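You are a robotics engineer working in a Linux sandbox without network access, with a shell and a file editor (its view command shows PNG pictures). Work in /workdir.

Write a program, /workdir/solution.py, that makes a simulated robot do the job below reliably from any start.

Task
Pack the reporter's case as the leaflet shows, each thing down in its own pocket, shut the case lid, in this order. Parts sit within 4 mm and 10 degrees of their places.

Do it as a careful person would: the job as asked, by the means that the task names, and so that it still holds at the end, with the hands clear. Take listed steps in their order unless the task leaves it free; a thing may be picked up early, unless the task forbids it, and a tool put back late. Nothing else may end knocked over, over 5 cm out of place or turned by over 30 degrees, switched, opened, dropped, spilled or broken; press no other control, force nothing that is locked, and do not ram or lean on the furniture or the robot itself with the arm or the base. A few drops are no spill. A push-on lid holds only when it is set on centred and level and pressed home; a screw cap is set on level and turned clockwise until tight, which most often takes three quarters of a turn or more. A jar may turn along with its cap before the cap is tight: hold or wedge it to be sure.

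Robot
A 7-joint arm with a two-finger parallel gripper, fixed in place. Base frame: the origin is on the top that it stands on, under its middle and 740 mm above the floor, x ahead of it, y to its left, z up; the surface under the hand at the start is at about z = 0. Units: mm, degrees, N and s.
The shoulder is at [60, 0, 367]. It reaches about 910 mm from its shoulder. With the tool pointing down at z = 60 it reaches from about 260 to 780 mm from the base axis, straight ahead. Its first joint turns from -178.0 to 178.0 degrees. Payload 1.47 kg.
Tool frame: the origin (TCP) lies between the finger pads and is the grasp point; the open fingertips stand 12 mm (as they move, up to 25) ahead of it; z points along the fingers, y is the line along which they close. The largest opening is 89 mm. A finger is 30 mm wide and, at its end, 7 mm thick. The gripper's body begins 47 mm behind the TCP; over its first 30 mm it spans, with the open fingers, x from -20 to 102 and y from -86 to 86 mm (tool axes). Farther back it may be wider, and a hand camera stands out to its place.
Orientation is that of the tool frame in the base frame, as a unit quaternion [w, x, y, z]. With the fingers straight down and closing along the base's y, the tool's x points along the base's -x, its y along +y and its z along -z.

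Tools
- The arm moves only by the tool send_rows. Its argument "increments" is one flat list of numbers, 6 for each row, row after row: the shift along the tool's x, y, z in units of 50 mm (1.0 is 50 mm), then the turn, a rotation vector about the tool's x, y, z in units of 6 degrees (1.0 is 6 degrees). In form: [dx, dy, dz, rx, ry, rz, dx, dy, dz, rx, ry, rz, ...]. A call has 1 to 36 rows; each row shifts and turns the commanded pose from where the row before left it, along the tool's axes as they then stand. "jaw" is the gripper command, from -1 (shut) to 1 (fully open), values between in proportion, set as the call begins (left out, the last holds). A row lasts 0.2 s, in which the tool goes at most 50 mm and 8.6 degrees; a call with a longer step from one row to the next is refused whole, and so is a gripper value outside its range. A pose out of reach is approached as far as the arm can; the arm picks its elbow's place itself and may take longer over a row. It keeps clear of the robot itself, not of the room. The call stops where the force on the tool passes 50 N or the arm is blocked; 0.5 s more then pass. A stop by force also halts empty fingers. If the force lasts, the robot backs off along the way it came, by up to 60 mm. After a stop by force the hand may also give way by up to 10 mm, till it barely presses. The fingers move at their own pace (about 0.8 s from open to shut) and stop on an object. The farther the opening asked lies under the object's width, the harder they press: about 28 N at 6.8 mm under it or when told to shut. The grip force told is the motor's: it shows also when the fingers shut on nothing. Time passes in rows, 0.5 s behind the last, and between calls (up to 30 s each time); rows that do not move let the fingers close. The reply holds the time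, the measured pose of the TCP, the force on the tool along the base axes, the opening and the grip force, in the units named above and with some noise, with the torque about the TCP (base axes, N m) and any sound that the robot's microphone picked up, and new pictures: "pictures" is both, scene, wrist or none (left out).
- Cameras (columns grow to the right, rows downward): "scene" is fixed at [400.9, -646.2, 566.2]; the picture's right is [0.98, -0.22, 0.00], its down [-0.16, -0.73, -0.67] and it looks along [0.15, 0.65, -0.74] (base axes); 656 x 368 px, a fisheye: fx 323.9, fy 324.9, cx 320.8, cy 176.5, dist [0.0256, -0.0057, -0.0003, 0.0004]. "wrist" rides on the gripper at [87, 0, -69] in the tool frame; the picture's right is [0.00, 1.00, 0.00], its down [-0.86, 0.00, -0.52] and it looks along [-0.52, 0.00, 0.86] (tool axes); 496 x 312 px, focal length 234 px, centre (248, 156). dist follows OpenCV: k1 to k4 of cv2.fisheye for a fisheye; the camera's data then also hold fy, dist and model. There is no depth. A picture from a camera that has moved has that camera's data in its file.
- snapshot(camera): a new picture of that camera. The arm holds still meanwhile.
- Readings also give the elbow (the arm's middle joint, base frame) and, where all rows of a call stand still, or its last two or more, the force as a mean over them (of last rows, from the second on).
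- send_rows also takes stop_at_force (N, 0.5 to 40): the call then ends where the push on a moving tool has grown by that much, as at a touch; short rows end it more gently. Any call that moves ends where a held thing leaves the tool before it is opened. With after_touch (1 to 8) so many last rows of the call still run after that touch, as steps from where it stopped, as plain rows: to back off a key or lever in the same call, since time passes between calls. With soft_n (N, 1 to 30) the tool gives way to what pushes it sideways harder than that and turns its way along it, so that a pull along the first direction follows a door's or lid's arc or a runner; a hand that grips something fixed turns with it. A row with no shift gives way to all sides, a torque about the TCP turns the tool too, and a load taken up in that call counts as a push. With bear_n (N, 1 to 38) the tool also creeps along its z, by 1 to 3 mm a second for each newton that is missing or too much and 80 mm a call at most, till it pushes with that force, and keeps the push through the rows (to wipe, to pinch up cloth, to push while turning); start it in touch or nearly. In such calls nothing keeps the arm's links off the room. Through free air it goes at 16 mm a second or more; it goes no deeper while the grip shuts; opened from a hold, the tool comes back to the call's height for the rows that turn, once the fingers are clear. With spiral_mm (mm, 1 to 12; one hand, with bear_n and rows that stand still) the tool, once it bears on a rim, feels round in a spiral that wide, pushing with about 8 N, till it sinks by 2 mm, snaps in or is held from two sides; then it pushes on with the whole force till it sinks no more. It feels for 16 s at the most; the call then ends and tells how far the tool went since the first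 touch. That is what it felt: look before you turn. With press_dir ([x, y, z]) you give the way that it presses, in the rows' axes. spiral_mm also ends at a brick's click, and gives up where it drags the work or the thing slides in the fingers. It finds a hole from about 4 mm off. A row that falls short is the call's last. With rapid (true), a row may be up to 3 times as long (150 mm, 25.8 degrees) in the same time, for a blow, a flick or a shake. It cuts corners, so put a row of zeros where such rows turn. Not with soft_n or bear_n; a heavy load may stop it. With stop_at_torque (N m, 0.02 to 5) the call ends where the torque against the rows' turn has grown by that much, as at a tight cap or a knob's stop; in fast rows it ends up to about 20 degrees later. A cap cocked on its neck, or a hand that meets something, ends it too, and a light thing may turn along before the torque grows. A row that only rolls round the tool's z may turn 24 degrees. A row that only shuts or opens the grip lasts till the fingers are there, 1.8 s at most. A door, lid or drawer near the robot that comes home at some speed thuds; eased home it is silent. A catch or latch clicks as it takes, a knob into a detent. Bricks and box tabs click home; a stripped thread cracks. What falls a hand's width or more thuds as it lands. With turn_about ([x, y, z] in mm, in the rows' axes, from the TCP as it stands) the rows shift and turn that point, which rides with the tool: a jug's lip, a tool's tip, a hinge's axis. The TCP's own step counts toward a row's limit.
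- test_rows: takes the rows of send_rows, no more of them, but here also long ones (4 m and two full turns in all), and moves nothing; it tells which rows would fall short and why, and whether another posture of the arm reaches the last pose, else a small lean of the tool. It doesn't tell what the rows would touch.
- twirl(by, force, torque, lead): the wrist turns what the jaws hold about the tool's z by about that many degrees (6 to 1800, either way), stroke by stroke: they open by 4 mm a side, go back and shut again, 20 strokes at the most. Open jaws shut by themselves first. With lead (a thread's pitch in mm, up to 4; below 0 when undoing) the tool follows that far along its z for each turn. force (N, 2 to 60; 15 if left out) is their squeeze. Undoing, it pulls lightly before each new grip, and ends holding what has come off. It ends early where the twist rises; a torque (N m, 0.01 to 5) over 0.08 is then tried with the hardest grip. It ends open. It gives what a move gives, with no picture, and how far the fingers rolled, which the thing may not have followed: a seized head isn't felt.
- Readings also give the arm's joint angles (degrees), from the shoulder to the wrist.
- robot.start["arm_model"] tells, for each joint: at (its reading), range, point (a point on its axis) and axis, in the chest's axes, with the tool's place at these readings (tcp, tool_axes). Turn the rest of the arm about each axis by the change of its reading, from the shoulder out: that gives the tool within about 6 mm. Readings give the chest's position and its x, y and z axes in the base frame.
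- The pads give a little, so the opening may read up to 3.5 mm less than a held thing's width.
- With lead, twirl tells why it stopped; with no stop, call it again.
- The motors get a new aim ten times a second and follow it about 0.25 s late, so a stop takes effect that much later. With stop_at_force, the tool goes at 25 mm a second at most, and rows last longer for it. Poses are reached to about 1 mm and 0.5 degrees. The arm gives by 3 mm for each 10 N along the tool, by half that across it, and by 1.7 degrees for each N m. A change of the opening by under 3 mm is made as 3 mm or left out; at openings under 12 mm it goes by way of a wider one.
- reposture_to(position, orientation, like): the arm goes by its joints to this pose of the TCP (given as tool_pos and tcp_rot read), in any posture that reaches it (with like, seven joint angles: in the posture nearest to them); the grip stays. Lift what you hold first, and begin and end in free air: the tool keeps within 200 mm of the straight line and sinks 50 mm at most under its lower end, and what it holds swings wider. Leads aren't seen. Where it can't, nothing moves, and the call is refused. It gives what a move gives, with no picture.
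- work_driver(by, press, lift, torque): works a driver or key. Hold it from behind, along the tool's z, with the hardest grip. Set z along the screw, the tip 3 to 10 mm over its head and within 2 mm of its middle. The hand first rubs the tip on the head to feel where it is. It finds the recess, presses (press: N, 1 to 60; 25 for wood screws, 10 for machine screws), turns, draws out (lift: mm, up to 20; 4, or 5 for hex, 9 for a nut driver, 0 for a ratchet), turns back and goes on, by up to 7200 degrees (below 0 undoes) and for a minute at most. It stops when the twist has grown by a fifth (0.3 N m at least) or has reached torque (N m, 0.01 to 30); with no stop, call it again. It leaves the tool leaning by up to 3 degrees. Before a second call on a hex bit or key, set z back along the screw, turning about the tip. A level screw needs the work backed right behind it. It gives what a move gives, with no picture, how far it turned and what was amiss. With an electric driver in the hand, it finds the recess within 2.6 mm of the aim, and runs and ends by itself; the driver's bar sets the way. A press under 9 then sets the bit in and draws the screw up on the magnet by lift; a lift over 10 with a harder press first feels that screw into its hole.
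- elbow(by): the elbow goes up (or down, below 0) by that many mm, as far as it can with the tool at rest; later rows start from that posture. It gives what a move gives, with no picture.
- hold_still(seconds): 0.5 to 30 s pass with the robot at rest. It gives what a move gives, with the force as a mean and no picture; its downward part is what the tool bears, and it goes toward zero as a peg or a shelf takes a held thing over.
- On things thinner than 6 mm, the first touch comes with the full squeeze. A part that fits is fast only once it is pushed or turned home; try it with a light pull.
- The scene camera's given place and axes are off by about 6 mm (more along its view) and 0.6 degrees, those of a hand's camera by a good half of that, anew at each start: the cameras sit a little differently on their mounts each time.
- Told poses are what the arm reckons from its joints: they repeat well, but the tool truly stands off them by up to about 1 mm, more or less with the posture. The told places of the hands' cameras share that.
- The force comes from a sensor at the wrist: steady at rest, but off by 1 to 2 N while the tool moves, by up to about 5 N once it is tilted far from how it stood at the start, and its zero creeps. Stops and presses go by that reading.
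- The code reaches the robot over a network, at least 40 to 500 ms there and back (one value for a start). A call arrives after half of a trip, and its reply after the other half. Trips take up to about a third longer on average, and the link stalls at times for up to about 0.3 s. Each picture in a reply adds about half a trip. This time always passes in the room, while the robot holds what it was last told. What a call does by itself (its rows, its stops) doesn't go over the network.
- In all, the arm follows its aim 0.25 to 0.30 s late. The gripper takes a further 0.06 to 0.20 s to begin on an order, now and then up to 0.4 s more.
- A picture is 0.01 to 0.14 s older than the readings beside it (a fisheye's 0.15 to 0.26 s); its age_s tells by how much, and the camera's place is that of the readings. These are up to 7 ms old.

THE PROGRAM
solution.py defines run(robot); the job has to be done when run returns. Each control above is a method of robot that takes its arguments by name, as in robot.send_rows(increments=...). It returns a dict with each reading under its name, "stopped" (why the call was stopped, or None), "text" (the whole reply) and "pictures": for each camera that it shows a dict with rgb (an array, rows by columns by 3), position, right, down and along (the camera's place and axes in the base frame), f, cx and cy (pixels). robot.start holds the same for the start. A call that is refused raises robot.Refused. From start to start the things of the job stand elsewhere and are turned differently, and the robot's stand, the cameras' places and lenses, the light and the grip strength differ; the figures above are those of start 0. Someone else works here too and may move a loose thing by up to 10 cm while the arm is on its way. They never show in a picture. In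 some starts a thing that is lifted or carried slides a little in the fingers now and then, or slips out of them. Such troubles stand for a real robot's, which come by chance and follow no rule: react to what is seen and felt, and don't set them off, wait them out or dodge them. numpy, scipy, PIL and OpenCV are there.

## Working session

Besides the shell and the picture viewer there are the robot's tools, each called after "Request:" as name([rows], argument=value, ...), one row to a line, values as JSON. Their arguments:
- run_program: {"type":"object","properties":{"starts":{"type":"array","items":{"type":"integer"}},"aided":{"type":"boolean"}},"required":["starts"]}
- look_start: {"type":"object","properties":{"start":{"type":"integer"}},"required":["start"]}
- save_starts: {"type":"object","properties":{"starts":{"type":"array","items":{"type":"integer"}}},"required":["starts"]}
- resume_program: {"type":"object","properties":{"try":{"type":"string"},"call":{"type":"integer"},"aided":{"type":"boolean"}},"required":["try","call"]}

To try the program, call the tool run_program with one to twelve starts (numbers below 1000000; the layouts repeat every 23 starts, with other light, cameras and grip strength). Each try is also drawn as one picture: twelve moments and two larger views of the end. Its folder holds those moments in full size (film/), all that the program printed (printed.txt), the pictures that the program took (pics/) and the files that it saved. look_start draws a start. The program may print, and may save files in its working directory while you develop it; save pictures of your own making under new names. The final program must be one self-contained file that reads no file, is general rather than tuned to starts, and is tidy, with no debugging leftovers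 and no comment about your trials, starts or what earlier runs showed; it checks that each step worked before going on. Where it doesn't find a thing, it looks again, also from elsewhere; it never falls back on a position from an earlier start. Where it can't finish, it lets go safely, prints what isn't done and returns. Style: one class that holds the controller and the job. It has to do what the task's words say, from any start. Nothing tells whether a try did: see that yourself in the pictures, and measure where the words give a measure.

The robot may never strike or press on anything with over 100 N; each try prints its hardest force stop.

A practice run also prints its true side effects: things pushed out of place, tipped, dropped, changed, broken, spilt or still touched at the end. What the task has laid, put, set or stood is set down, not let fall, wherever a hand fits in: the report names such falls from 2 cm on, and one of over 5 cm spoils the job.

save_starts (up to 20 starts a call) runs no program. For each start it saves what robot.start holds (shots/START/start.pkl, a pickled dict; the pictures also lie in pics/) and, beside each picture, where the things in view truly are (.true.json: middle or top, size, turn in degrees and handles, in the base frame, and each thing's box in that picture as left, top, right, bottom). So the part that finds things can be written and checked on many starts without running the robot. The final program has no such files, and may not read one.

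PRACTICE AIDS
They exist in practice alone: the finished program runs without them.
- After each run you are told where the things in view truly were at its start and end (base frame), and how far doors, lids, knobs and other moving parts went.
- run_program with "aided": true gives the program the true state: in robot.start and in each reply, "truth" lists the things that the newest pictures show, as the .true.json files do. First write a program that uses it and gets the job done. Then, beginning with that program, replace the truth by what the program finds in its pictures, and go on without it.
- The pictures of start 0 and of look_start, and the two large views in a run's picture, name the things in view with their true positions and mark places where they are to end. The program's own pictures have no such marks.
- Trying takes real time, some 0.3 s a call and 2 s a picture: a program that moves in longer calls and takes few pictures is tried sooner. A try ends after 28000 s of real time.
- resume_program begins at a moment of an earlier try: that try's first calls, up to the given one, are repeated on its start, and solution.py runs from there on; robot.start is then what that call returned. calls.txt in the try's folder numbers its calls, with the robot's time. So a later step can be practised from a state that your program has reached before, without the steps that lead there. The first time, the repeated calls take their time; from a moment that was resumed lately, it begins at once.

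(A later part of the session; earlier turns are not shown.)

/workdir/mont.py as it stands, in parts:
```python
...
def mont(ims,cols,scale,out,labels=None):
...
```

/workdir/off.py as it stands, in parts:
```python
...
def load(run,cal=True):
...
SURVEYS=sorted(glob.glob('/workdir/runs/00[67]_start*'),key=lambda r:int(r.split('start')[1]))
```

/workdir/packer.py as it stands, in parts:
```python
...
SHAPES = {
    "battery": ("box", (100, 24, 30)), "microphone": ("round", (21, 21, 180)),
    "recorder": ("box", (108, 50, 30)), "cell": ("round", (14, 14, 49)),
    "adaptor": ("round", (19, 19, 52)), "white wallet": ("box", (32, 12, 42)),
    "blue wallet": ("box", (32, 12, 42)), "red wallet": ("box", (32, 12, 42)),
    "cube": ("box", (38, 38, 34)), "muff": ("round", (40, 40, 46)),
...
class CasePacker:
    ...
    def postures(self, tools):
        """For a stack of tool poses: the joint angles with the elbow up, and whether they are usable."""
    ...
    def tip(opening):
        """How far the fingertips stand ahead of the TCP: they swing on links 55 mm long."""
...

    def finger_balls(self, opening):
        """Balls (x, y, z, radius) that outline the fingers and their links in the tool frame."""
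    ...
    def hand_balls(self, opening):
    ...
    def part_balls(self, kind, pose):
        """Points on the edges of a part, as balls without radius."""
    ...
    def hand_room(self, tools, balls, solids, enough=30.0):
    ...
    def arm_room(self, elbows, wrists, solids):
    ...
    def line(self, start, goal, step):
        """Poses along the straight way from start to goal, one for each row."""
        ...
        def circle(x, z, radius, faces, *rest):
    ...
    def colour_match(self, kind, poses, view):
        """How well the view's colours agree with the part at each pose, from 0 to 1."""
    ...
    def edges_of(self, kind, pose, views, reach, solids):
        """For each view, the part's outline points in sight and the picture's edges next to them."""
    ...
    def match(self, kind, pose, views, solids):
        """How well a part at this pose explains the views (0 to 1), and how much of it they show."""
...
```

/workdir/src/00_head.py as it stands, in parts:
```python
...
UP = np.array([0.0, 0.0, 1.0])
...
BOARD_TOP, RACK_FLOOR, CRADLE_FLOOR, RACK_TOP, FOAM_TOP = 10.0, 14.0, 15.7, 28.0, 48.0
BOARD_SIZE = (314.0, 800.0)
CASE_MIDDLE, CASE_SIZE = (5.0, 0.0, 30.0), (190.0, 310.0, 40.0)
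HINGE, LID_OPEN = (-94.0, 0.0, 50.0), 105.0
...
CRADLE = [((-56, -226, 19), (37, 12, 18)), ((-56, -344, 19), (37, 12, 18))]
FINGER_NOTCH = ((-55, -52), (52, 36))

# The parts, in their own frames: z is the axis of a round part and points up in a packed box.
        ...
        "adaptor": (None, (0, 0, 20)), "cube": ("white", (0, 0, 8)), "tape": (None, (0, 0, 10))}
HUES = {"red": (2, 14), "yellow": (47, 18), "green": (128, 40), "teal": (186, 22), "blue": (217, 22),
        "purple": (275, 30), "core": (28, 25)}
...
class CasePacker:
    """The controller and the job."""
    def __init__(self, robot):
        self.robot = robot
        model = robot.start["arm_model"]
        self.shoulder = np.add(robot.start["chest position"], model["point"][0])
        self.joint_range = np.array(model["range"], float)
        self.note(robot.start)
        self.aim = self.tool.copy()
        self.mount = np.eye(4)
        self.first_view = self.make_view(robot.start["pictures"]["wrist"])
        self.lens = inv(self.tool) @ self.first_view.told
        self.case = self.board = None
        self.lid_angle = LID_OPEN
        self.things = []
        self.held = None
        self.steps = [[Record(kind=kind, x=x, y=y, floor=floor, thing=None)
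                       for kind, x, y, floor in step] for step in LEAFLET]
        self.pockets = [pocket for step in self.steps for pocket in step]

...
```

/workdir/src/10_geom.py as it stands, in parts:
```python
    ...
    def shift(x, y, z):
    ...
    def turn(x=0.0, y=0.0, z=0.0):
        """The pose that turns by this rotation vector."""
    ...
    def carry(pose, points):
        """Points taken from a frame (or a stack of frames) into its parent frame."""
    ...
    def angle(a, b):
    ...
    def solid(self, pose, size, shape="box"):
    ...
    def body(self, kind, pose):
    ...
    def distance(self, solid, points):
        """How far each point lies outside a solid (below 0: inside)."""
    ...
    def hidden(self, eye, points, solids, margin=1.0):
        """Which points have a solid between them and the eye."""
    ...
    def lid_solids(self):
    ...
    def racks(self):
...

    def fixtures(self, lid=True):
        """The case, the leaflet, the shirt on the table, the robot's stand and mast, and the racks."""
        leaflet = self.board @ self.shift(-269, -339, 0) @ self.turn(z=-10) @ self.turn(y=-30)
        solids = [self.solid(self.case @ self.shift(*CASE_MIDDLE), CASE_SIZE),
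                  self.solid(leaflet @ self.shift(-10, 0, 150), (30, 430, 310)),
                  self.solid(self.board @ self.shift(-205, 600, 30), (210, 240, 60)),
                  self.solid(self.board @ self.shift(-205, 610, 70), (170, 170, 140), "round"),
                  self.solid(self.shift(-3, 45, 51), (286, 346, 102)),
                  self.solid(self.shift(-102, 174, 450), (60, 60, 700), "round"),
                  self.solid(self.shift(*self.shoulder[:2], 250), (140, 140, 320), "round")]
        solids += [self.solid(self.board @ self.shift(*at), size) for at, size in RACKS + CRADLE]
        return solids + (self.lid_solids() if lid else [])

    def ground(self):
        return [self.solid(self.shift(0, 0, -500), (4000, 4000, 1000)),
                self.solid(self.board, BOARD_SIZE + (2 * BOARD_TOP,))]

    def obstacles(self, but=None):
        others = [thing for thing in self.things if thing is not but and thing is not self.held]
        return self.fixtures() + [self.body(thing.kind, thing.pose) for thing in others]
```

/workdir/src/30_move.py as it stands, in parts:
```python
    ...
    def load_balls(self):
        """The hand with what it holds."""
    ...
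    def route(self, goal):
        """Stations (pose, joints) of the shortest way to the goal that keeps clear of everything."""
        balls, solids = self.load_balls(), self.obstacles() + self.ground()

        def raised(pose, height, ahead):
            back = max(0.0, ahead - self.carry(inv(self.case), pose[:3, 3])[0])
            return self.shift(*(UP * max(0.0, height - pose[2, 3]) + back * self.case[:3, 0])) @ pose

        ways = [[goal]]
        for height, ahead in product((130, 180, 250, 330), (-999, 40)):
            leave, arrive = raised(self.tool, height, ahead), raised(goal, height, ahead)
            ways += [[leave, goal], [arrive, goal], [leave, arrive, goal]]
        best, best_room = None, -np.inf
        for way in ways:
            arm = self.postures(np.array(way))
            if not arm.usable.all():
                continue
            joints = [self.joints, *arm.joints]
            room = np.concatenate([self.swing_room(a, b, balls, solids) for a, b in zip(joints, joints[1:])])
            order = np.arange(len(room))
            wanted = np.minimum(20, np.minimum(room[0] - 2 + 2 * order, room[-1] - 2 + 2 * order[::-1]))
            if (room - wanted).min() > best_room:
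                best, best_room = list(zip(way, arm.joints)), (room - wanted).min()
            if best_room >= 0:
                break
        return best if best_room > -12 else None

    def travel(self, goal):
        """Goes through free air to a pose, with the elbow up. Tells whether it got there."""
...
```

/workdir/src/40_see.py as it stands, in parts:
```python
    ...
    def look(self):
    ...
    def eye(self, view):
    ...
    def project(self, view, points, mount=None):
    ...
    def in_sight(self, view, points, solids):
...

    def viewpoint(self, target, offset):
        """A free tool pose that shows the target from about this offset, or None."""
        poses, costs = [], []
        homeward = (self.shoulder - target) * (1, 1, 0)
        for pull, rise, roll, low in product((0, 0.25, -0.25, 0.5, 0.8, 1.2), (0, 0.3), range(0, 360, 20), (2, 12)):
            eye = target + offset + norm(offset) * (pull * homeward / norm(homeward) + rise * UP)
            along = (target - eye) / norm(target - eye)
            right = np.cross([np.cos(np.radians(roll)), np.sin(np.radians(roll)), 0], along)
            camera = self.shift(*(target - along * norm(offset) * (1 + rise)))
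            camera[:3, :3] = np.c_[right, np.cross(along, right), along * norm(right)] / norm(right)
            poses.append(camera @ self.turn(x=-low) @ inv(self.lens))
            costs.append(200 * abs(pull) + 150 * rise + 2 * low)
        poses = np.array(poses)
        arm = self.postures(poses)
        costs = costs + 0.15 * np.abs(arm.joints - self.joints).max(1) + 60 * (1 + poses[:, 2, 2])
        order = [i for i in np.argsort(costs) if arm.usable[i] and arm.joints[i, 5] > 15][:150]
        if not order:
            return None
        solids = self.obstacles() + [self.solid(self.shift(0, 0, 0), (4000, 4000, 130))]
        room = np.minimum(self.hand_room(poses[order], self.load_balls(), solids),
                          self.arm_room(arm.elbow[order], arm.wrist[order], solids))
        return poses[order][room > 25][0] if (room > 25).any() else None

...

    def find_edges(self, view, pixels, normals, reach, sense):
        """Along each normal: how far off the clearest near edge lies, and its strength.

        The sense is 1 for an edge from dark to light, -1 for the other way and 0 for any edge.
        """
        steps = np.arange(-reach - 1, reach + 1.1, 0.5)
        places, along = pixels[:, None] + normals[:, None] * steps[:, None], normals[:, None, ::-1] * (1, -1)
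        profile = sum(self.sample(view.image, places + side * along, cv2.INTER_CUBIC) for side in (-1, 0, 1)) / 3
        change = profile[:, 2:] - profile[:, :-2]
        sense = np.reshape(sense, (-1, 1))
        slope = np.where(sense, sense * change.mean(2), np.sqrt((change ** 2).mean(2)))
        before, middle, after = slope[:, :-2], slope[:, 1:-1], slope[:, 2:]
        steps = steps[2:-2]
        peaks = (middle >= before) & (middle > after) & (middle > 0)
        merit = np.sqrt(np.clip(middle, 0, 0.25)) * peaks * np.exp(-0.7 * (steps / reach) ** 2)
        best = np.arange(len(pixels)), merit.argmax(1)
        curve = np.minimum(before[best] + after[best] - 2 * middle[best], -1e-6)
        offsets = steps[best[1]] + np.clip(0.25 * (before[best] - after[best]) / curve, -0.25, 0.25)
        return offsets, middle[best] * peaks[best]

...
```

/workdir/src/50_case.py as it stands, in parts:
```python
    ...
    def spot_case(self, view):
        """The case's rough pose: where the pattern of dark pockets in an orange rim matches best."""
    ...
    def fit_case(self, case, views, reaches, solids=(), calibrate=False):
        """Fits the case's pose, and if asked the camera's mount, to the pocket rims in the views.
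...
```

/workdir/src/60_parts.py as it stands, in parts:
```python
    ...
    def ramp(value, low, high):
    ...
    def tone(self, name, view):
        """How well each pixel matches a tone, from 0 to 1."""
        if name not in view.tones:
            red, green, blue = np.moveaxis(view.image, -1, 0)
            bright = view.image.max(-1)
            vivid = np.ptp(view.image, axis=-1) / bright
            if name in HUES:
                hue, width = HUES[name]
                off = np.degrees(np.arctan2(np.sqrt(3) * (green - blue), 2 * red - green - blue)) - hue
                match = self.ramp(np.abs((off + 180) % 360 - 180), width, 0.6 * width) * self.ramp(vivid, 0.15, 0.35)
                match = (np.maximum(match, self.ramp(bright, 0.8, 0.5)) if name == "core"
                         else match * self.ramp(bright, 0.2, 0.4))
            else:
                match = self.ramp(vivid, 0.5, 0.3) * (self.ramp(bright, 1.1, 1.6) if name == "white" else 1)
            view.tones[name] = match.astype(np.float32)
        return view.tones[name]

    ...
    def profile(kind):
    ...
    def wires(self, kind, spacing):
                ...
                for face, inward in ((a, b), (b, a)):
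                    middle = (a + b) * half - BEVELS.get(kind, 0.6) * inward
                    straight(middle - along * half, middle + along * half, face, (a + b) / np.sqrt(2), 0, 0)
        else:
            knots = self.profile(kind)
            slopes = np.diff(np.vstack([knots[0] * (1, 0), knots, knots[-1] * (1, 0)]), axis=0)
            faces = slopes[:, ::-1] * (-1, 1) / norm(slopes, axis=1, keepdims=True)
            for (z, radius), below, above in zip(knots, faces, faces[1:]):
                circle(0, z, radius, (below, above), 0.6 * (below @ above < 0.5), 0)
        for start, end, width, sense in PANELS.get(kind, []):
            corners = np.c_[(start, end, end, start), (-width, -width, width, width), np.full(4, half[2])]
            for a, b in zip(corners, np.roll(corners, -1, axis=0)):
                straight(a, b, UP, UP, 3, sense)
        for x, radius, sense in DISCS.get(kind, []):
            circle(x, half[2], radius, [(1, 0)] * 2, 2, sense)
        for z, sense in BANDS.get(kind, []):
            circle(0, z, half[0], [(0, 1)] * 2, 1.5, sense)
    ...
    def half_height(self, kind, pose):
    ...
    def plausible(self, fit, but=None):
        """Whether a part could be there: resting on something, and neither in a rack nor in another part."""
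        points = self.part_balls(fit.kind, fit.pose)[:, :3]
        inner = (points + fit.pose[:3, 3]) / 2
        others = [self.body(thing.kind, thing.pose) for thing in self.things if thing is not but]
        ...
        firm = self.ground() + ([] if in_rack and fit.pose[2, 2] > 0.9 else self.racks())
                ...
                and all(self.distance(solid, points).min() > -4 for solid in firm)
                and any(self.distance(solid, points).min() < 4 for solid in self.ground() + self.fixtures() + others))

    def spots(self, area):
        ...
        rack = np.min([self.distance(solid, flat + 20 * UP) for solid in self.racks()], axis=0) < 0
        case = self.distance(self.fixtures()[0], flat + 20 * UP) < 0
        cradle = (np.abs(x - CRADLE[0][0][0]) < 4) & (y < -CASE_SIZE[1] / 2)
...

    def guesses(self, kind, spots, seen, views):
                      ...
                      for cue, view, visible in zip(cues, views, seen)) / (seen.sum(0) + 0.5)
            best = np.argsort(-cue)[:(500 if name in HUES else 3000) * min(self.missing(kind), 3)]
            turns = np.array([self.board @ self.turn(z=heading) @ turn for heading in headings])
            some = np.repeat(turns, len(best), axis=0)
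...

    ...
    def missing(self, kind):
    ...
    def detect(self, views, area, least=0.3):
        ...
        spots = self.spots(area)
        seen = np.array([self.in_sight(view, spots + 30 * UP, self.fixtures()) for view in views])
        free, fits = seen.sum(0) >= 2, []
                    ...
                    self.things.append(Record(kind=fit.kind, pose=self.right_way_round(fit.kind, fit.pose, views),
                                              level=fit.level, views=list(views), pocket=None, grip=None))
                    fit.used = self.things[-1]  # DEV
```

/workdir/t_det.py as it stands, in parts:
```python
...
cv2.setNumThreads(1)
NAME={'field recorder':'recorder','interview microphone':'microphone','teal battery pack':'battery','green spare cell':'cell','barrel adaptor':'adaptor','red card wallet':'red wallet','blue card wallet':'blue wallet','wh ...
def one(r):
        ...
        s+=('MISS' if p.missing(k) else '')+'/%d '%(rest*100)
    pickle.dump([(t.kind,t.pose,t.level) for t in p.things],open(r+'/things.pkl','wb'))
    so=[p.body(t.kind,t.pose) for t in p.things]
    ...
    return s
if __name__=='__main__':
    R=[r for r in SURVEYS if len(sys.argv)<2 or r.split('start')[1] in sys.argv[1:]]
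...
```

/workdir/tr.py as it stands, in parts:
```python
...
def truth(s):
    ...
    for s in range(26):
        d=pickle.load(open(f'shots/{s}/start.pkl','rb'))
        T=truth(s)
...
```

```bash
cd /workdir && cat > t_dbg.py <<'E'
from off import *
import sys
from t_det import NAME
def crop(p,v,kind,pose,S=330,solids=[],reach=2):
    c=pose[:3,3];u=p.project(v,c);h=max(SHAPES[kind][1])*0.75*v.focal/norm(p.eye(v)-c)*(1.25 if max(SHAPES[kind][1])<48 else 1)
    k=2*h/S;M=np.array([[k,0,u[0]-h],[0,k,u[1]-h]])
    im=cv2.warpAffine(v.rgb[:,:,::-1],M,(S,S),flags=cv2.INTER_CUBIC|cv2.WARP_INVERSE_MAP)
    for f in p.edges_of(kind,pose,[v],reach,solids):
        P=p.project(v,p.carry(pose,f.points));Q=P+f.across*f.offsets[:,None]
        for a,b,t in zip((P-u+h)/k,(Q-u+h)/k,f.trust):
            if t>.2: cv2.line(im,tuple(np.round(a).astype(int)),tuple(np.round(b).astype(int)),(0,0,255),1)
            cv2.circle(im,tuple(np.round(a).astype(int)),1,(0,255,0) if t>.2 else (255,0,0),-1)
    cv2.putText(im,'#%d %.2f c%.2f'%(v.i,p.match(kind,pose,[v],solids)[0],p.colour_match(kind,pose[None],v)[0]),(2,12),0,.45,(0,255,255))
    return im
if __name__=='__main__':
  ims=[]
  for arg in sys.argv[1:]:
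    kind,s=arg.split(':');r=[r for r in SURVEYS if r.endswith('start'+s)][0]
    p,V,T=load(r)
    for k,pose,l in pickle.load(open(r+'/things.pkl','rb')):
        if k==kind: ims+=([crop(p,v,k,pose) for v in V[4:] if p.in_sight(v,pose[None,:3,3],[])[0]]+[np.zeros((330,330,3),np.uint8)]*5)[:5]
  mont(ims,5,1,'v/a.png')
E
OMP_NUM_THREADS=1 python3 t_dbg.py cube:1 cube:4 battery:20 muff:9
cat > t_lay.py <<'E'
from off import *
from t_det import NAME
from tr import truth
out={}
for s in range(23):
    st=pickle.load(open(f'shots/{s}/start.pkl','rb'));p=CasePacker(Record(start=st))
    c=p.fit_case(p.spot_case(p.first_view),[p.first_view],(4,3,2,2))[0]
    known=[(385,-235,0),(435,-285,0),(474,142,45),(439,106,45),(545,70,45),(474,71,45),(510,106,45),(335,385,90)]
    k=min(known,key=lambda k:norm(c[:2,3]-k[:2]));d=norm(c[:2,3]-k[:2])
    if d<20: c=p.shift(*k[:2],0)@p.turn(z=k[2])
    out[s]=(c,[(NAME[t['name']],t) for t in truth(s) if t['name'] in NAME])
    r=[t for n,t in out[s][1] if n=='recorder']
    print(s,k,round(d),len(out[s][1]),[(p.carry(inv(c),t['centre']).round().tolist(),round(norm(t['centre'][:2]-p.shoulder[:2])),'rel',round((t['yaw']-np.degrees(np.arctan2(*(t['centre'][:2]-p.shoulder[:2])[::-1]))+90)%180-90),t['tilt']) for t in r],'base in case',p.carry(inv(c),p.shoulder).round())
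pickle.dump(out,open('v/layouts.pkl','wb'))
im=np.full((520,1100,3),255,np.uint8);cv2.rectangle(im,(150,103),(950,417),(0,0,0))
for s,(c,L) in out.items():
    for n,t in L:
        q=p.carry(inv(c),t['centre']);cv2.putText(im,n[0].upper() if n in('recorder','cube','muff') else n[0] if 'wal' not in n else 'w',(int(546+q[1]),int(264+q[0])),0,.45,(0,0,255) if t['tilt']>10 else (0,0,0))
cv2.imwrite('v/b.png',im)
E
OMP_NUM_THREADS=1 python3 t_lay.py
```

```text
0 (385, -235, 0) 6 16 [([115.0, -369.0, 25.0], 747, 'rel', -28, 0)] base in case [-325.  235.  367.]
1 (385, -235, 0) 0 15 [([132.0, -357.0, 25.0], 748, 'rel', 71, 0)] base in case [-325.  235.  367.]
2 (335, 385, 90) 3 16 [([110.0, -377.0, 25.0], 819, 'rel', -43, 0)] base in case [-385.  275.  367.]
3 (385, -235, 0) 0 16 [([145.0, -325.0, 25.0], 731, 'rel', 50, 0)] base in case [-325.  235.  367.]
4 (439, 106, 45) 1 16 [([121.0, -394.0, 25.0], 748, 'rel', -23, 0)] base in case [-343.  193.  367.]
5 (335, 385, 90) 2 16 [([121.0, -309.0, 25.0], 773, 'rel', 13, 0)] base in case [-385.  275.  367.]
6 (385, -235, 0) 6 16 [([114.0, -360.0, 25.0], 740, 'rel', 39, 0)] base in case [-325.  235.  367.]
7 (385, -235, 0) 3 16 [([34.0, -392.0, 25.0], 723, 'rel', 64, 0)] base in case [-325.  235.  367.]
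8 (435, -285, 0) 4 16 [([151.0, -233.0, 25.0], 738, 'rel', -46, 0)] base in case [-375.  285.  367.]
9 (474, 142, 45) 7 16 [([115.0, -316.0, 25.0], 719, 'rel', 70, 0)] base in case [-393.  193.  367.]
10 (545, 70, 45) 3 16 [([132.0, -259.0, 25.0], 761, 'rel', -88, 0)] base in case [-393.  293.  367.]
11 (474, 71, 45) 1 16 [([138.0, -351.0, 25.0], 764, 'rel', -20, 0)] base in case [-343.  243.  367.]
12 (335, 385, 90) 3 16 [([134.0, -375.0, 25.0], 832, 'rel', 33, 0)] base in case [-385.  275.  367.]
13 (510, 106, 45) 10 16 [([107.0, -227.0, 25.0], 686, 'rel', -8, 0)] base in case [-393.  243.  367.]
14 (474, 142, 45) 1 16 [([62.0, -405.0, 24.0], 751, 'rel', 32, 14)] base in case [-393.  193.  367.]
15 (474, 142, 45) 2 14 [([138.0, -336.0, 25.0], 749, 'rel', -12, 0)] base in case [-393.  192.  367.]
16 (474, 142, 45) 6 16 [([117.0, -250.0, 25.0], 676, 'rel', -32, 0)] base in case [-393.  192.  367.]
17 (385, -235, 0) 2 16 [([57.0, -406.0, 24.0], 746, 'rel', 28, 11)] base in case [-325.  235.  367.]
18 (385, -235, 0) 12 16 [([128.0, -330.0, 25.0], 724, 'rel', -23, 0)] base in case [-325.  235.  367.]
19 (474, 71, 45) 4 16 [([136.0, -335.0, 25.0], 750, 'rel', -84, 0)] base in case [-343.  243.  367.]
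20 (474, 142, 45) 5 16 [([167.0, -276.0, 24.0], 730, 'rel', -47, 21)] base in case [-393.  192.  367.]
21 (385, -235, 0) 6 16 [([129.0, -377.0, 25.0], 762, 'rel', -20, 0)] base in case [-325.  235.  367.]
22 (474, 142, 45) 8 16 [([124.0, -396.0, 25.0], 784, 'rel', 41, 0)] base in case [-393.  192.  367.]
```

View /workdir/v/a.png

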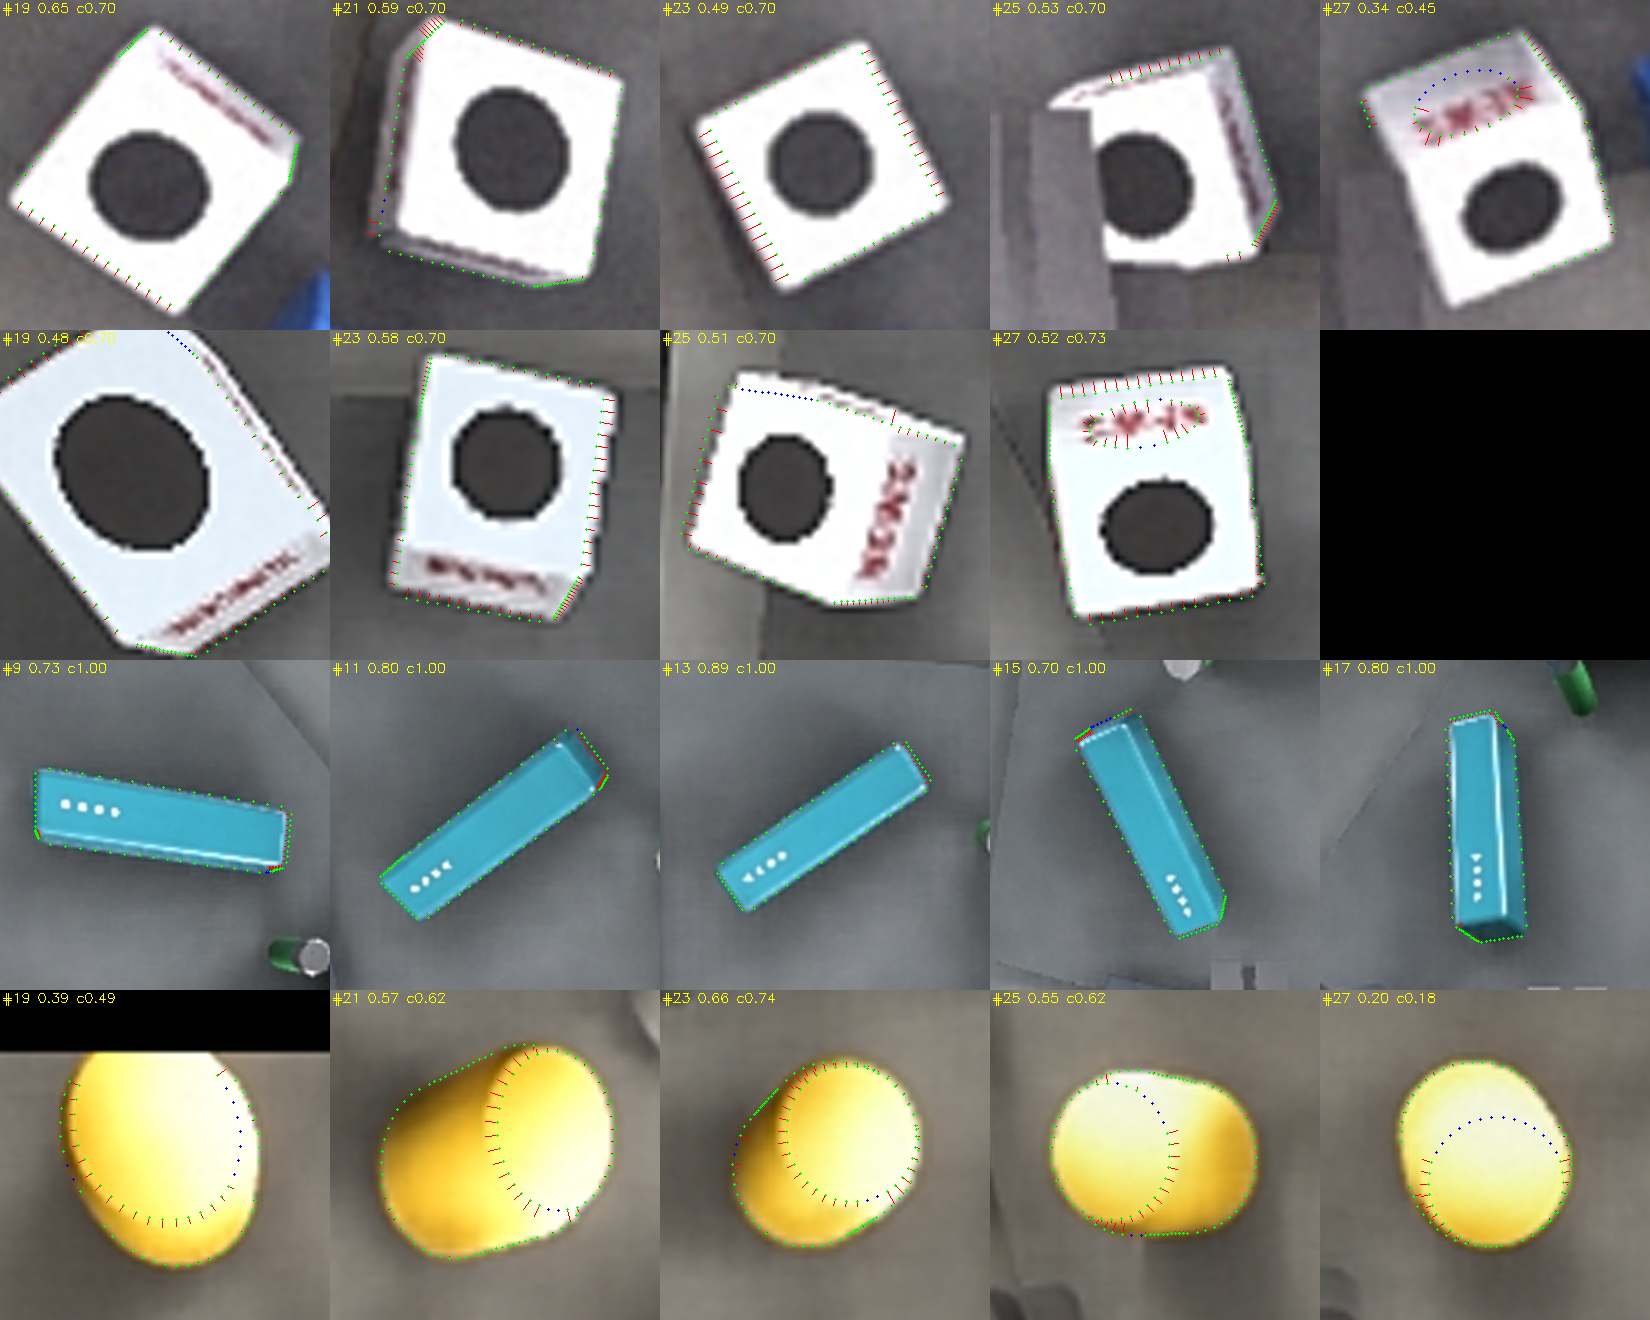

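View /workdir/v/b.png

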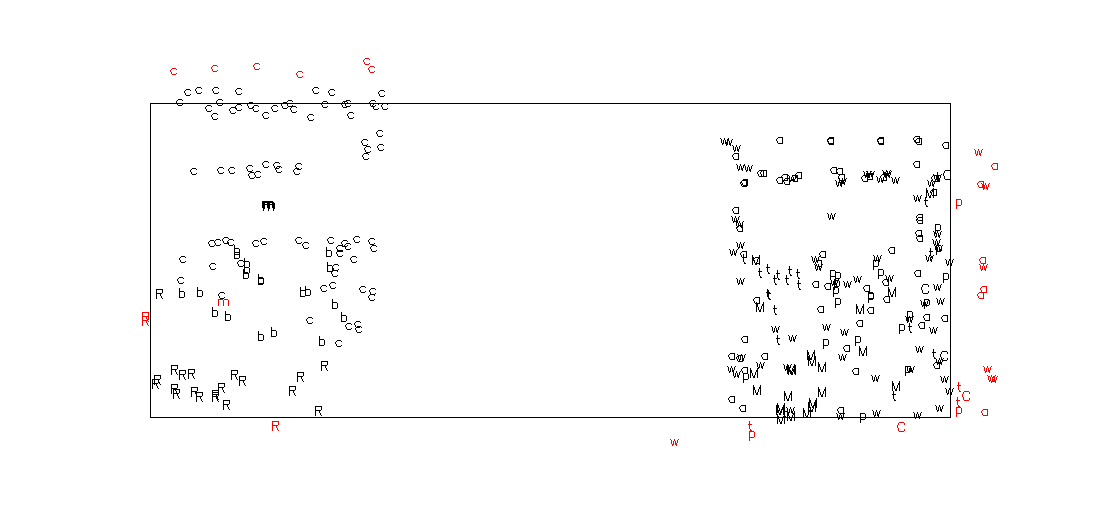

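```bash
cd /workdir && python3 - <<'E'
s=open('src/60_parts.py').read()
s=s.replace('''            best = np.argsort(-cue)[:(500 if name in HUES else 3000) * min(self.missing(kind), 3)]
''','''            order = np.argsort(-cue)
            levels = [order[spots[order, 2] == height] for height in np.unique(spots[:, 2])]
            best = (order[:500 * self.missing(kind)] if name in HUES
                    else np.concatenate([level[:400 + len(level) // 30] for level in levels]))
''')
s=s.replace('''                match = self.ramp(np.abs((off + 180) % 360 - 180), width, 0.6 * width) * self.ramp(vivid, 0.15, 0.35)
''','''                match = self.ramp(np.abs((off + 180) % 360 - 180), width, 0.6 * width)
                match *= self.ramp(vivid * np.clip(bright / 1.5, 1, 2), 0.15, 0.35)
''')
s=s.replace("circle(0, z, radius, (below, above), 0.6 * (below @ above < 0.5), 0)","circle(0, z, radius, (below, above), 0.6 * (below @ above < 0.2), 0)")
s=s.replace("level=fit.level, views=list(views), pocket=None, grip=None))","level=fit.level, views=list(views), pocket=None, grip=None, misses=0))")
open('src/60_parts.py','w').write(s)
h=open('src/00_head.py').read()
h=h.replace('"yellow": (47, 18)','"yellow": (54, 26)')
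h=h.replace('''FINGER_NOTCH = ((-55, -52), (52, 36))
''','''
# Where the parts lie, beside the case, as (x from, x to, y from, y to), and how high they are carried.
SIDES = [(-215, 190, -450, -160), (-160, 190, 160, 480)]
CARRY_HEIGHT = 88.0
''')
h=h.replace("        self.held = None\n","        self.held = None\n        self.views = []\n")
open('src/00_head.py','w').write(h)

s=open('src/40_see.py').read()
a=s.index('    def viewpoint(');b=s.index('    def find_edges')
s=s[:a]+'''    def viewpoints(self, points, height):
        """Free tool poses, with their joint angles, that look at these points from about this height."""
        middle, poses = points.mean(0), []
        targets = [middle] + [(middle + points[pick(points[:, axis])]) / 2 for axis in (0, 1)
                              for pick in (np.argmin, np.argmax)]
        for x, y in product(np.linspace(-0.8, 0.8, 5), repeat=2):
            eye = middle + height * self.board[:3, :3] @ (x, y, 1)
            for target, roll in product(targets, np.radians(np.arange(0, 360, 30))):
                along = (target - eye) / norm(target - eye)
                right = np.cross([np.cos(roll), np.sin(roll), 0], along)
                camera = self.shift(*eye)
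                camera[:3, :3] = np.c_[right, np.cross(along, right), along * norm(right)] / norm(right)
                poses.append(camera @ inv(self.lens))
        poses = np.array(poses)
        arm = self.postures(poses)
        good = np.flatnonzero(arm.usable & (arm.joints[:, 5] > 15) & (arm.joints[:, 1] > -20) & (poses[:, 2, 2] < -0.6))
        solids = self.fixtures() + [self.solid(np.eye(4), (4000, 4000, 130))]
        good = good[np.minimum(self.hand_room(poses[good], self.load_balls(), solids),
                               self.arm_room(arm.elbow[good], arm.wrist[good], solids)) > 25]
        return poses[good], arm.joints[good]

    def survey(self, area, count, height=290):
        """Pictures of an area of the board frame, each from where it best adds to those before."""
        x, y = np.meshgrid(np.linspace(*area[:2], 8), np.linspace(*area[2:], 8))
        points = self.carry(self.board, np.c_[x.ravel(), y.ravel(), np.full(x.size, 25.0)])
        poses, joints = self.viewpoints(points, height)
        cameras, first = poses @ self.lens, self.first_view
        local = self.carry(inv(cameras), points)
        across, down = np.moveaxis(local[..., :2] / np.maximum(local[..., 2:], 1) * first.focal / first.centre, -1, 0)
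        seen = (np.abs(across) < 0.93) & (np.abs(down) < 0.9) & ((down < 0.15) | (np.abs(across) > 0.35 * down + 0.08))
        for eye in np.unique(cameras[:, :3, 3].round(), axis=0):
            seen[norm(cameras[:, :3, 3] - eye, axis=1) < 2] &= ~self.hidden(eye, points, self.lid_solids(), 10)
        rays = points - cameras[:, None, :3, 3]
        squares = (rays ** 2).sum(2)[..., None, None]
        gains = (np.eye(3) - rays[..., None] * rays[..., None, :] / squares) * height ** 2 / squares
        gains *= seen[..., None, None]
        known, views, shunned = 0.05 * np.eye(3), [], np.zeros(len(poses))
        for _ in range(2 * count if len(poses) else 0):
            doubt = np.log(np.trace(inv(known + gains), axis1=2, axis2=3).mean(1))
            best = np.argmin(doubt + shunned + np.abs(joints - self.joints).max(1) / 1500)
            if self.travel(poses[best]):
                views.append(self.look())
                known = known + gains[best]
            shunned += np.abs(joints - joints[best])[:, :4].max(1) < 8
            if len(views) == count:
                break
        return views

'''+s[b:]
open('src/40_see.py','w').write(s)
E
cat > src/70_plan.py <<'E'
    # ------------------------------------------------------------------ planning grasps

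    @lru_cache(maxsize=None)
    def holds(self, kind):
        """The ways to hold a part: the tool's poses in the part's frame, the widths, and costs for a weak hold."""
        shape, size = SHAPES[kind]
        tools, widths, costs = [], [], []
        for yaw in [0] if size[0] == size[1] else [0, 180] if size[0] > 60 else [0, 90]:
            length, width = size[1::-1] if yaw == 90 else size[:2]
            x, z = np.meshgrid(np.arange(1 - length / 2, length / 2, 2.0) if shape == "box" else [0.0],
                               np.arange(1 - size[2] / 2, size[2] / 2 - 0.5))
            face = np.c_[x.ravel(), np.zeros(x.size), z.ravel()]
            if shape == "round":
                face = face[np.interp(face[:, 2], *self.profile(kind).T) > width / 2 - 0.6]
            for pitch in np.arange(-180, 180, 7.5):
                turn = self.turn(y=pitch) @ self.turn(x=180)
                across, _, ahead = (face @ turn[:3, :3]).T
                for aside, depth in product(np.arange(-40, 41, 4), np.arange(-24, 16, 1.5)):
                    touch = self.ramp(np.abs(across - aside), 15, 10) * self.ramp(np.abs(depth - 15 - ahead), 15, 11)
                    extent = touch.sum() if shape == "round" else np.sqrt(2 * touch.sum())
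                    if extent > 6:
                        lever = abs(touch @ face[:, np.argmax(size)]) / touch.sum() * (max(size) > 60)
                        costs.append(120 / extent + 0.15 * lever + 0.25 * abs(touch @ across / touch.sum() - aside))
                        tools.append(self.turn(z=yaw) @ turn @ self.shift(aside, 0, depth - self.tip(width - 1.5)))
                        widths.append(width)
        return np.array(tools), np.array(widths), np.array(costs)

    def twins(self, kind, pose):
        """The poses in which the part fills the same space and looks the same."""
        shape, size = SHAPES[kind]
        if shape == "round":
            towards = pose[2, :2] if abs(pose[2, 2]) < 0.99 else self.case[:3, 0] @ pose[:3, :2]
            pose = pose @ self.turn(z=np.degrees(np.arctan2(towards[1], towards[0])))
        step = 10 if shape == "round" else 90 if size[0] == size[1] else 180 if size[0] < 60 else 360
        return np.array([pose @ self.turn(z=yaw) for yaw in range(0, 360, step)])

    def seat(self, pocket):
        """The pose of a part in its pocket: grille, dots and red button point along the case's y."""
        size = SHAPES[pocket.kind][1]
        turn = self.turn(x=-90) if size[2] > 100 else self.turn(z=90) if size[0] > 60 else np.eye(4)
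        return self.case @ self.shift(pocket.x, pocket.y, pocket.floor + self.half_height(pocket.kind, turn)) @ turn

    def access(self, thing, poses, holds, opening, floors, steepest):
        """For each hold, the least cost of having the hand on the part at one of these poses, and which."""
        tools = (poses[None] @ holds[:, None]).reshape(-1, 4, 4)
        tilt = np.degrees(np.arccos(np.clip(-tools[:, 2, 2], -1, 1)))
        costs = np.where(tilt < steepest, 25 * (tilt / steepest) ** 2, np.inf)
        obstacles = self.obstacles(but=thing)
        balls = self.hand_balls(opening)
        balls[balls[:, 3] > 7, 3] += 2

        def charge(cost_of):
            live = np.flatnonzero(np.isfinite(costs))
            if len(live):
                costs[live] += cost_of(tools[live])

        def tightness(room, least):
            return np.where(room > least, 25 / np.maximum(room, 0.1) - 25 / 8, np.inf)

        def reach(some):
            arm = self.postures(some)
            free = arm.usable & (self.arm_room(arm.elbow, arm.wrist, obstacles) > 8)
            return np.where(free, 6 * self.ramp(arm.span, 610, 645) + 6 * self.ramp(arm.joints[:, 3], 150, 175)
                            + 6 * self.ramp(arm.joints[:, 5], 25, 0), np.inf)

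        def way_in(some):
            ways = [some @ self.shift(0, 0, -back) for back in (0, 20, APPROACH)] + [self.shift(0, 0, 45) @ some]
            return tightness(np.min([self.hand_room(way, balls, obstacles, 8.0) for way in ways], axis=0), 0.7)

        charge(lambda some: np.where(self.hand_room(some, self.finger_balls(opening - 6), floors) > 1.2, 0, np.inf))
        charge(lambda some: np.where(self.hand_room(some, balls, obstacles + floors, 1.0) > 0.7, 0, np.inf))
        charge(reach)
        charge(lambda some: 0.1 * reach(some @ self.shift(0, 0, -APPROACH)) + 0.1 * reach(self.shift(0, 0, 80) @ some))
        charge(way_in)
        costs = costs.reshape(len(holds), len(poses))
        return costs.min(1), costs.argmin(1)

    def plan(self, thing, targets, pocket=None):
        """The best hold for taking a thing to one of the target poses, or None."""
        holds, widths, costs = self.holds(thing.kind)
        sources, floors = self.twins(thing.kind, thing.pose), self.ground()
        steepest = 46 if pocket else 62
        bounds = costs.copy()
        for poses, limit in ((sources, 62), (targets, steepest)):
            tilt = np.degrees(np.arccos(np.clip((-poses[:, 2, :3] @ holds[:, :3, 2].T).max(0), -1, 1)))
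            bounds += np.where(tilt < limit, 25 * (tilt / limit) ** 2, np.inf)
        best = Record(cost=np.inf)
        for width in np.unique(widths):
            order = [i for i in np.argsort(bounds) if widths[i] == width and bounds[i] < np.inf]
            size = 6000 // max(len(sources), len(targets))
            for batch in (np.array(order[first:first + size]) for first in range(0, len(order), size)):
                if bounds[batch[0]] > best.cost - 1:
                    break
                put, where = self.access(thing, targets, holds[batch], width + RELEASE, floors + self.foam(pocket), steepest)
                batch, where, put = (values[put < np.inf] for values in (batch, where, put))
                for margin, penalty in ((10, 0), (5, 5)) if len(batch) else ():
                    take, which = self.access(thing, sources, holds[batch], width + margin,
                                              floors + self.foam(thing.pocket), 62)
                    total = costs[batch] + put + take + penalty
                    i = total.argmin()
                    if total[i] < best.cost:
                        best = Record(cost=total[i], hold=holds[batch[i]], width=width, opening=width + margin,
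                                      source=sources[which[i]], target=targets[where[i]], pocket=pocket)
        return best if best.cost < np.inf else None

    def plan_to_pocket(self, thing, pocket):
        seat = self.seat(pocket)
        upright = thing.kind == "microphone" or thing.pose[2, 2] > 0.7
        return self.plan(thing, self.twins(thing.kind, seat), pocket) if upright else None

    def plan_to_board(self, thing, away=0.0):
        """A plan to set a thing down, upright if it can be, where the board is free and in easy reach."""
        x, y = np.meshgrid(np.arange(-20, 131, 15.0), [side * y for side in (-1, 1) for y in range(190, 371, 15)])
        spots = self.carry(self.board, np.c_[x.ravel(), y.ravel(), np.full(x.size, BOARD_TOP)])
        obstacles = self.obstacles(but=thing) + self.foam()
        room = np.min([self.distance(solid, spots + 10 * UP) for solid in obstacles], axis=0)
        way, reach = (norm((spots - point)[:, :2], axis=1) for point in (thing.pose[:3, 3], self.shoulder))
        merit = (np.minimum(room, 45 + max(SHAPES[thing.kind][1]) / 3) - 0.03 * way - 100 * (way < away)
                 - 0.3 * np.maximum(np.abs(reach - 510) - 130, 0))
        rests = [turn for turn, _ in self.rests(thing.kind)]
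        for turn in rests if thing.pose[2, 2] < -0.5 or away else rests[:1]:
            left = merit.copy()
            for _ in range(4):
                spot = spots[left.argmax()] + UP * self.half_height(thing.kind, turn)
                left[norm((spots - spot)[:, :2], axis=1) < 60] = -np.inf
                targets = np.array([self.shift(*spot) @ self.turn(z=yaw) @ turn for yaw in range(0, 360, 15)])
                balls = self.part_balls(thing.kind, np.eye(4))
                on_board = np.abs(self.carry(inv(self.board) @ targets, 0.7 * balls[:, :3])[..., :2]) < np.divide(BOARD_SIZE, 2)
                targets = targets[(self.hand_room(targets, balls, obstacles) > 14) & on_board.all((1, 2))]
                plan = self.plan(thing, targets) if len(targets) else None
                if plan:
                    return plan
        return None

E
python3 - <<'E'
s=open('/workdir/src/10_geom.py').read()
a=s.index('    def fixtures(');b=s.index('    def ground(')
s=s[:a]+'''    def case_solid(self):
        return self.solid(self.case @ self.shift(*CASE_MIDDLE), CASE_SIZE)

    def foam(self, pocket=None):
        """The case as fingertips meet it: beside the microphone's pocket it has a notch for them."""
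        if pocket is None or pocket.kind != "microphone":
            return [self.case_solid()]
        return [self.solid(self.case @ self.shift(pocket.x + x, pocket.y + y, 0), size) for x, y, size in NOTCH]

    def fixtures(self):
        """The lid, the leaflet, the shirt on the table, the robot's stand and mast, and the racks."""
        leaflet = self.board @ self.shift(-269, -339, 0) @ self.turn(z=-10) @ self.turn(y=-30)
        solids = [self.solid(leaflet @ self.shift(-10, 0, 150), (30, 430, 310)),
                  self.solid(self.board @ self.shift(-205, 600, 30), (210, 240, 60)),
                  self.solid(self.board @ self.shift(-205, 610, 70), (170, 170, 140), "round"),
                  self.solid(self.shift(-3, 45, 51), (286, 346, 102)),
                  self.solid(self.shift(-102, 174, 450), (60, 60, 700), "round"),
                  self.solid(self.shift(*self.shoulder[:2], 250), (140, 140, 320), "round")]
        solids += [self.solid(self.board @ self.shift(*at), size) for at, size in CRADLE]
        return solids + self.racks() + self.lid_solids()

'''+s[b:]
s=s.replace('''        return self.fixtures() + [self.body(thing.kind, thing.pose) for thing in others]
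''','''        return self.fixtures() + [self.body(thing.kind, thing.pose) for thing in others]

    def scenery(self, but=None):
        return self.obstacles(but) + self.foam()
''')
open('/workdir/src/10_geom.py','w').write(s)
s=open('/workdir/src/30_move.py').read()
s=s.replace("self.obstacles() + self.ground()","self.scenery() + self.ground()")
open('/workdir/src/30_move.py','w').write(s)
s=open('/workdir/src/60_parts.py').read()
s=s.replace("self.fixtures()[0]","self.case_solid()").replace("self.obstacles()","self.scenery()").replace("self.ground() + self.fixtures() + others","self.ground() + self.scenery(but)")
s=s.replace("spots + 30 * UP, self.fixtures())","spots + 30 * UP, self.fixtures() + self.foam())")
open('/workdir/src/60_parts.py','w').write(s)
h=open('/workdir/src/00_head.py').read()
h=h.replace('''
# Where the parts lie, beside''','''NOTCH = [(0, 0, (300, 500, 68)), (-46, 0, (40, 400, 96)), (96, 0, (140, 400, 96)),
         (0, -68, (80, 100, 96)), (0, 118, (80, 200, 96))]

# Where the parts lie, beside''')
h=h.replace("CARRY_HEIGHT = 88.0\n","CARRY_HEIGHT = 88.0\n\n# How far the hand stands back before it takes a part, and how much wider it opens to let go.\nAPPROACH, RELEASE = 48.0, 4.0\n")
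h=h.replace("CASE_MIDDLE, CASE_SIZE = (5.0, 0.0, 30.0), (190.0, 310.0, 40.0)","CASE_MIDDLE, CASE_SIZE = (5.0, 0.0, 29.25), (190.0, 310.0, 38.5)")
open('/workdir/src/00_head.py','w').write(h)
E
cat > t_plan.py <<'E'
from off import *
import sys
from multiprocessing import Pool
def desc(p,pl):
    if not pl: return 'NONE'
    a,b=pl.source@pl.hold,pl.target@pl.hold;j=p.postures(np.array([a,b])).joints
    return '%.0f(t%.0f/%.0f%s%s)'%(pl.cost,p.angle(-a[:3,2],UP),p.angle(-b[:3,2],UP),' narrow' if pl.opening-pl.width<6 else '',' j2 %.0f j4 %.0f'%(j[0,1],j[0,3]) if j[0,3]>150 else '')
def one(r):
    p,V,T=load(r);t0=time.time();s=r.split('_')[-1]+' '
    p.things=[Record(kind=k,pose=po,level=l,pocket=None) for k,po,l in pickle.load(open(r+'/things.pkl','rb')) if k!='recorder']
    t=[t for t in T if 'recorder' in t['name']][0];p.things.append(Record(kind='recorder',pose=p.shift(*t['centre'])@p.turn(z=t['yaw']),pocket=None))
    for pk in p.pockets:
        c=[t for t in p.things if t.kind==pk.kind and not t.pocket]
        if not c: continue
        t=c[0];t1=time.time();pl=p.plan_to_pocket(t,pk);s+=pk.kind[:4]+':'
        if not pl:
            pl=p.plan_to_board(t);s+='STAGE '+desc(p,pl)+'>'
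            if pl: t.pose=pl.target;pl=p.plan_to_pocket(t,pk)
        s+=desc(p,pl)+(' [%.0fs] '%(time.time()-t1) if time.time()-t1>5 else ' ')
        t.pose=p.seat(pk);t.pocket=pk;pk.thing=t
    return s+'%.0fs'%(time.time()-t0)
if __name__=='__main__':
    R=[r for r in SURVEYS if len(sys.argv)<2 or r.split('start')[1] in sys.argv[1:]]
    with Pool(2) as P:
        for s in P.imap(one,R): print(s,flush=True)
E
export OMP_NUM_THREADS=1; python3 t_det.py 0 1 4 9 12 18; python3 t_plan.py 0 1 4 12
```

```text
start0 61s batt:55,(yaw-2)/0 micr:65,/18 reco:MISS/38 cell:81(E1.6),57,50,55,/22 adap:48,59,53,/26 whit:90,/51 blue:79,/0 red :92(E1.3),/43 cube:86(?),/32 muff:88,/0 pod:83,/0 tape:80,/0 
start1 63s batt:60,/0 micr:52(E1.4),/18 reco:MISS/20 cell:52,63(E1.4),72,45(E1.3),/0 adap:66,63(E1.3),58,/29 whit:86(E1.4),/51 blue:81(E1.4),/0 red :88,/45 cube:92,/0 muff:92(E1.4),/0 pod:78(E1.4),/0 tape:83,/0 
start4 60s batt:62,/0 micr:69,/25 reco:68,/12 cell:73,79,85(E1.6),55(E1.4),/0 adap:66,66,61,/38 whit:82,/53 blue:83,/0 red :78,/28 cube:91,/0 muff:88,/0 pod:78,/0 tape:81t25,/28 
start9 59s batt:63,/0 micr:67,/0 reco:72,/10 cell:74,59,54,51,/0 adap:52,62,46,/40 whit:94,/55 blue:73,/0 red :91,/26 cube:92t24,/0 muff:68,/0 pod:81,/0 tape:82(E1.4)t26,/33 
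start12 56s batt:63,/0 micr:80,/0 reco:MISS/0 cell:77,79,81,81,/33 adap:65,66,60,/35 whit:92,/65 blue:83,/0 red :86,/0 cube:91(?),/0 muff:77,/0 pod:80,/0 tape:91,/0 
start18 58s batt:62,/0 micr:59,/24 reco:MISS/20 cell:63(E1.8),56(E1.9),54,53,/0 adap:62,66(E1.5),61,/32 whit:93,/60 blue:79,/0 red :84,/16 cube:89(?),/33 muff:94,/0 pod:86(E1.7)t32,/0 tape:88,/27 
start0 batt:8(t0/0) micr:29(t0/0) reco:15(t15/15) cell:10(t7/7) cell:9(t0/0) cell:9(t0/0) cell:9(t0/0) adap:16(t15/15 j2 6 j4 164) adap:8(t7/7) adap:10(t8/7 j2 15 j4 151) whit:9(t7/7) blue:STAGE 39(t30/60)>9(t7/7) red :STAGE 32(t45/45)>10(t7/7) cube:10(t7/7) muff:17(t7/7) pod:21(t7/7) tape:27(t15/15) 25s
start1 batt:11(t0/0) micr:29(t0/0) reco:STAGE NONE>NONE [25s] cell:10(t0/0) cell:9(t0/0) cell:9(t0/0) cell:9(t0/0) adap:8(t7/7) adap:14(t15/15 j2 10 j4 158) adap:STAGE NONE>NONE [9s] whit:9(t8/7) blue:14(t7/7 j2 16 j4 151) red :13(t15/15 j2 14 j4 152) cube:8(t7/7) muff:17(t7/7) pod:21(t7/7) tape:27(t15/15) 54s
start4 batt:8(t0/0) micr:29(t0/0) reco:16(t15/15) cell:17(t15/15) cell:STAGE NONE>NONE [8s] cell:10(t0/0) cell:9(t0/0) adap:STAGE 40(t45/45)>8(t7/7) adap:9(t8/8) adap:11(t8/7 j2 14 j4 153) whit:8(t0/0) blue:8(t7/8) red :10(t8/8) cube:8(t7/8) muff:17(t8/7) pod:21(t7/7) tape:26(t11/15) 31s
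start12 batt:17(t15/15) micr:27(t0/0) reco:STAGE NONE>NONE [41s] cell:8(t0/0) cell:8(t0/0) cell:9(t0/0) cell:11(t8/7) adap:8(t7/7) adap:9(t8/7) adap:13(t15/15 j2 14 j4 152) whit:7(t0/0) blue:7(t0/0) red :14(t7/7 j2 13 j4 157) cube:8(t7/7) muff:14(t0/0) pod:16(t0/0) tape:26(t15/15) 58s
```

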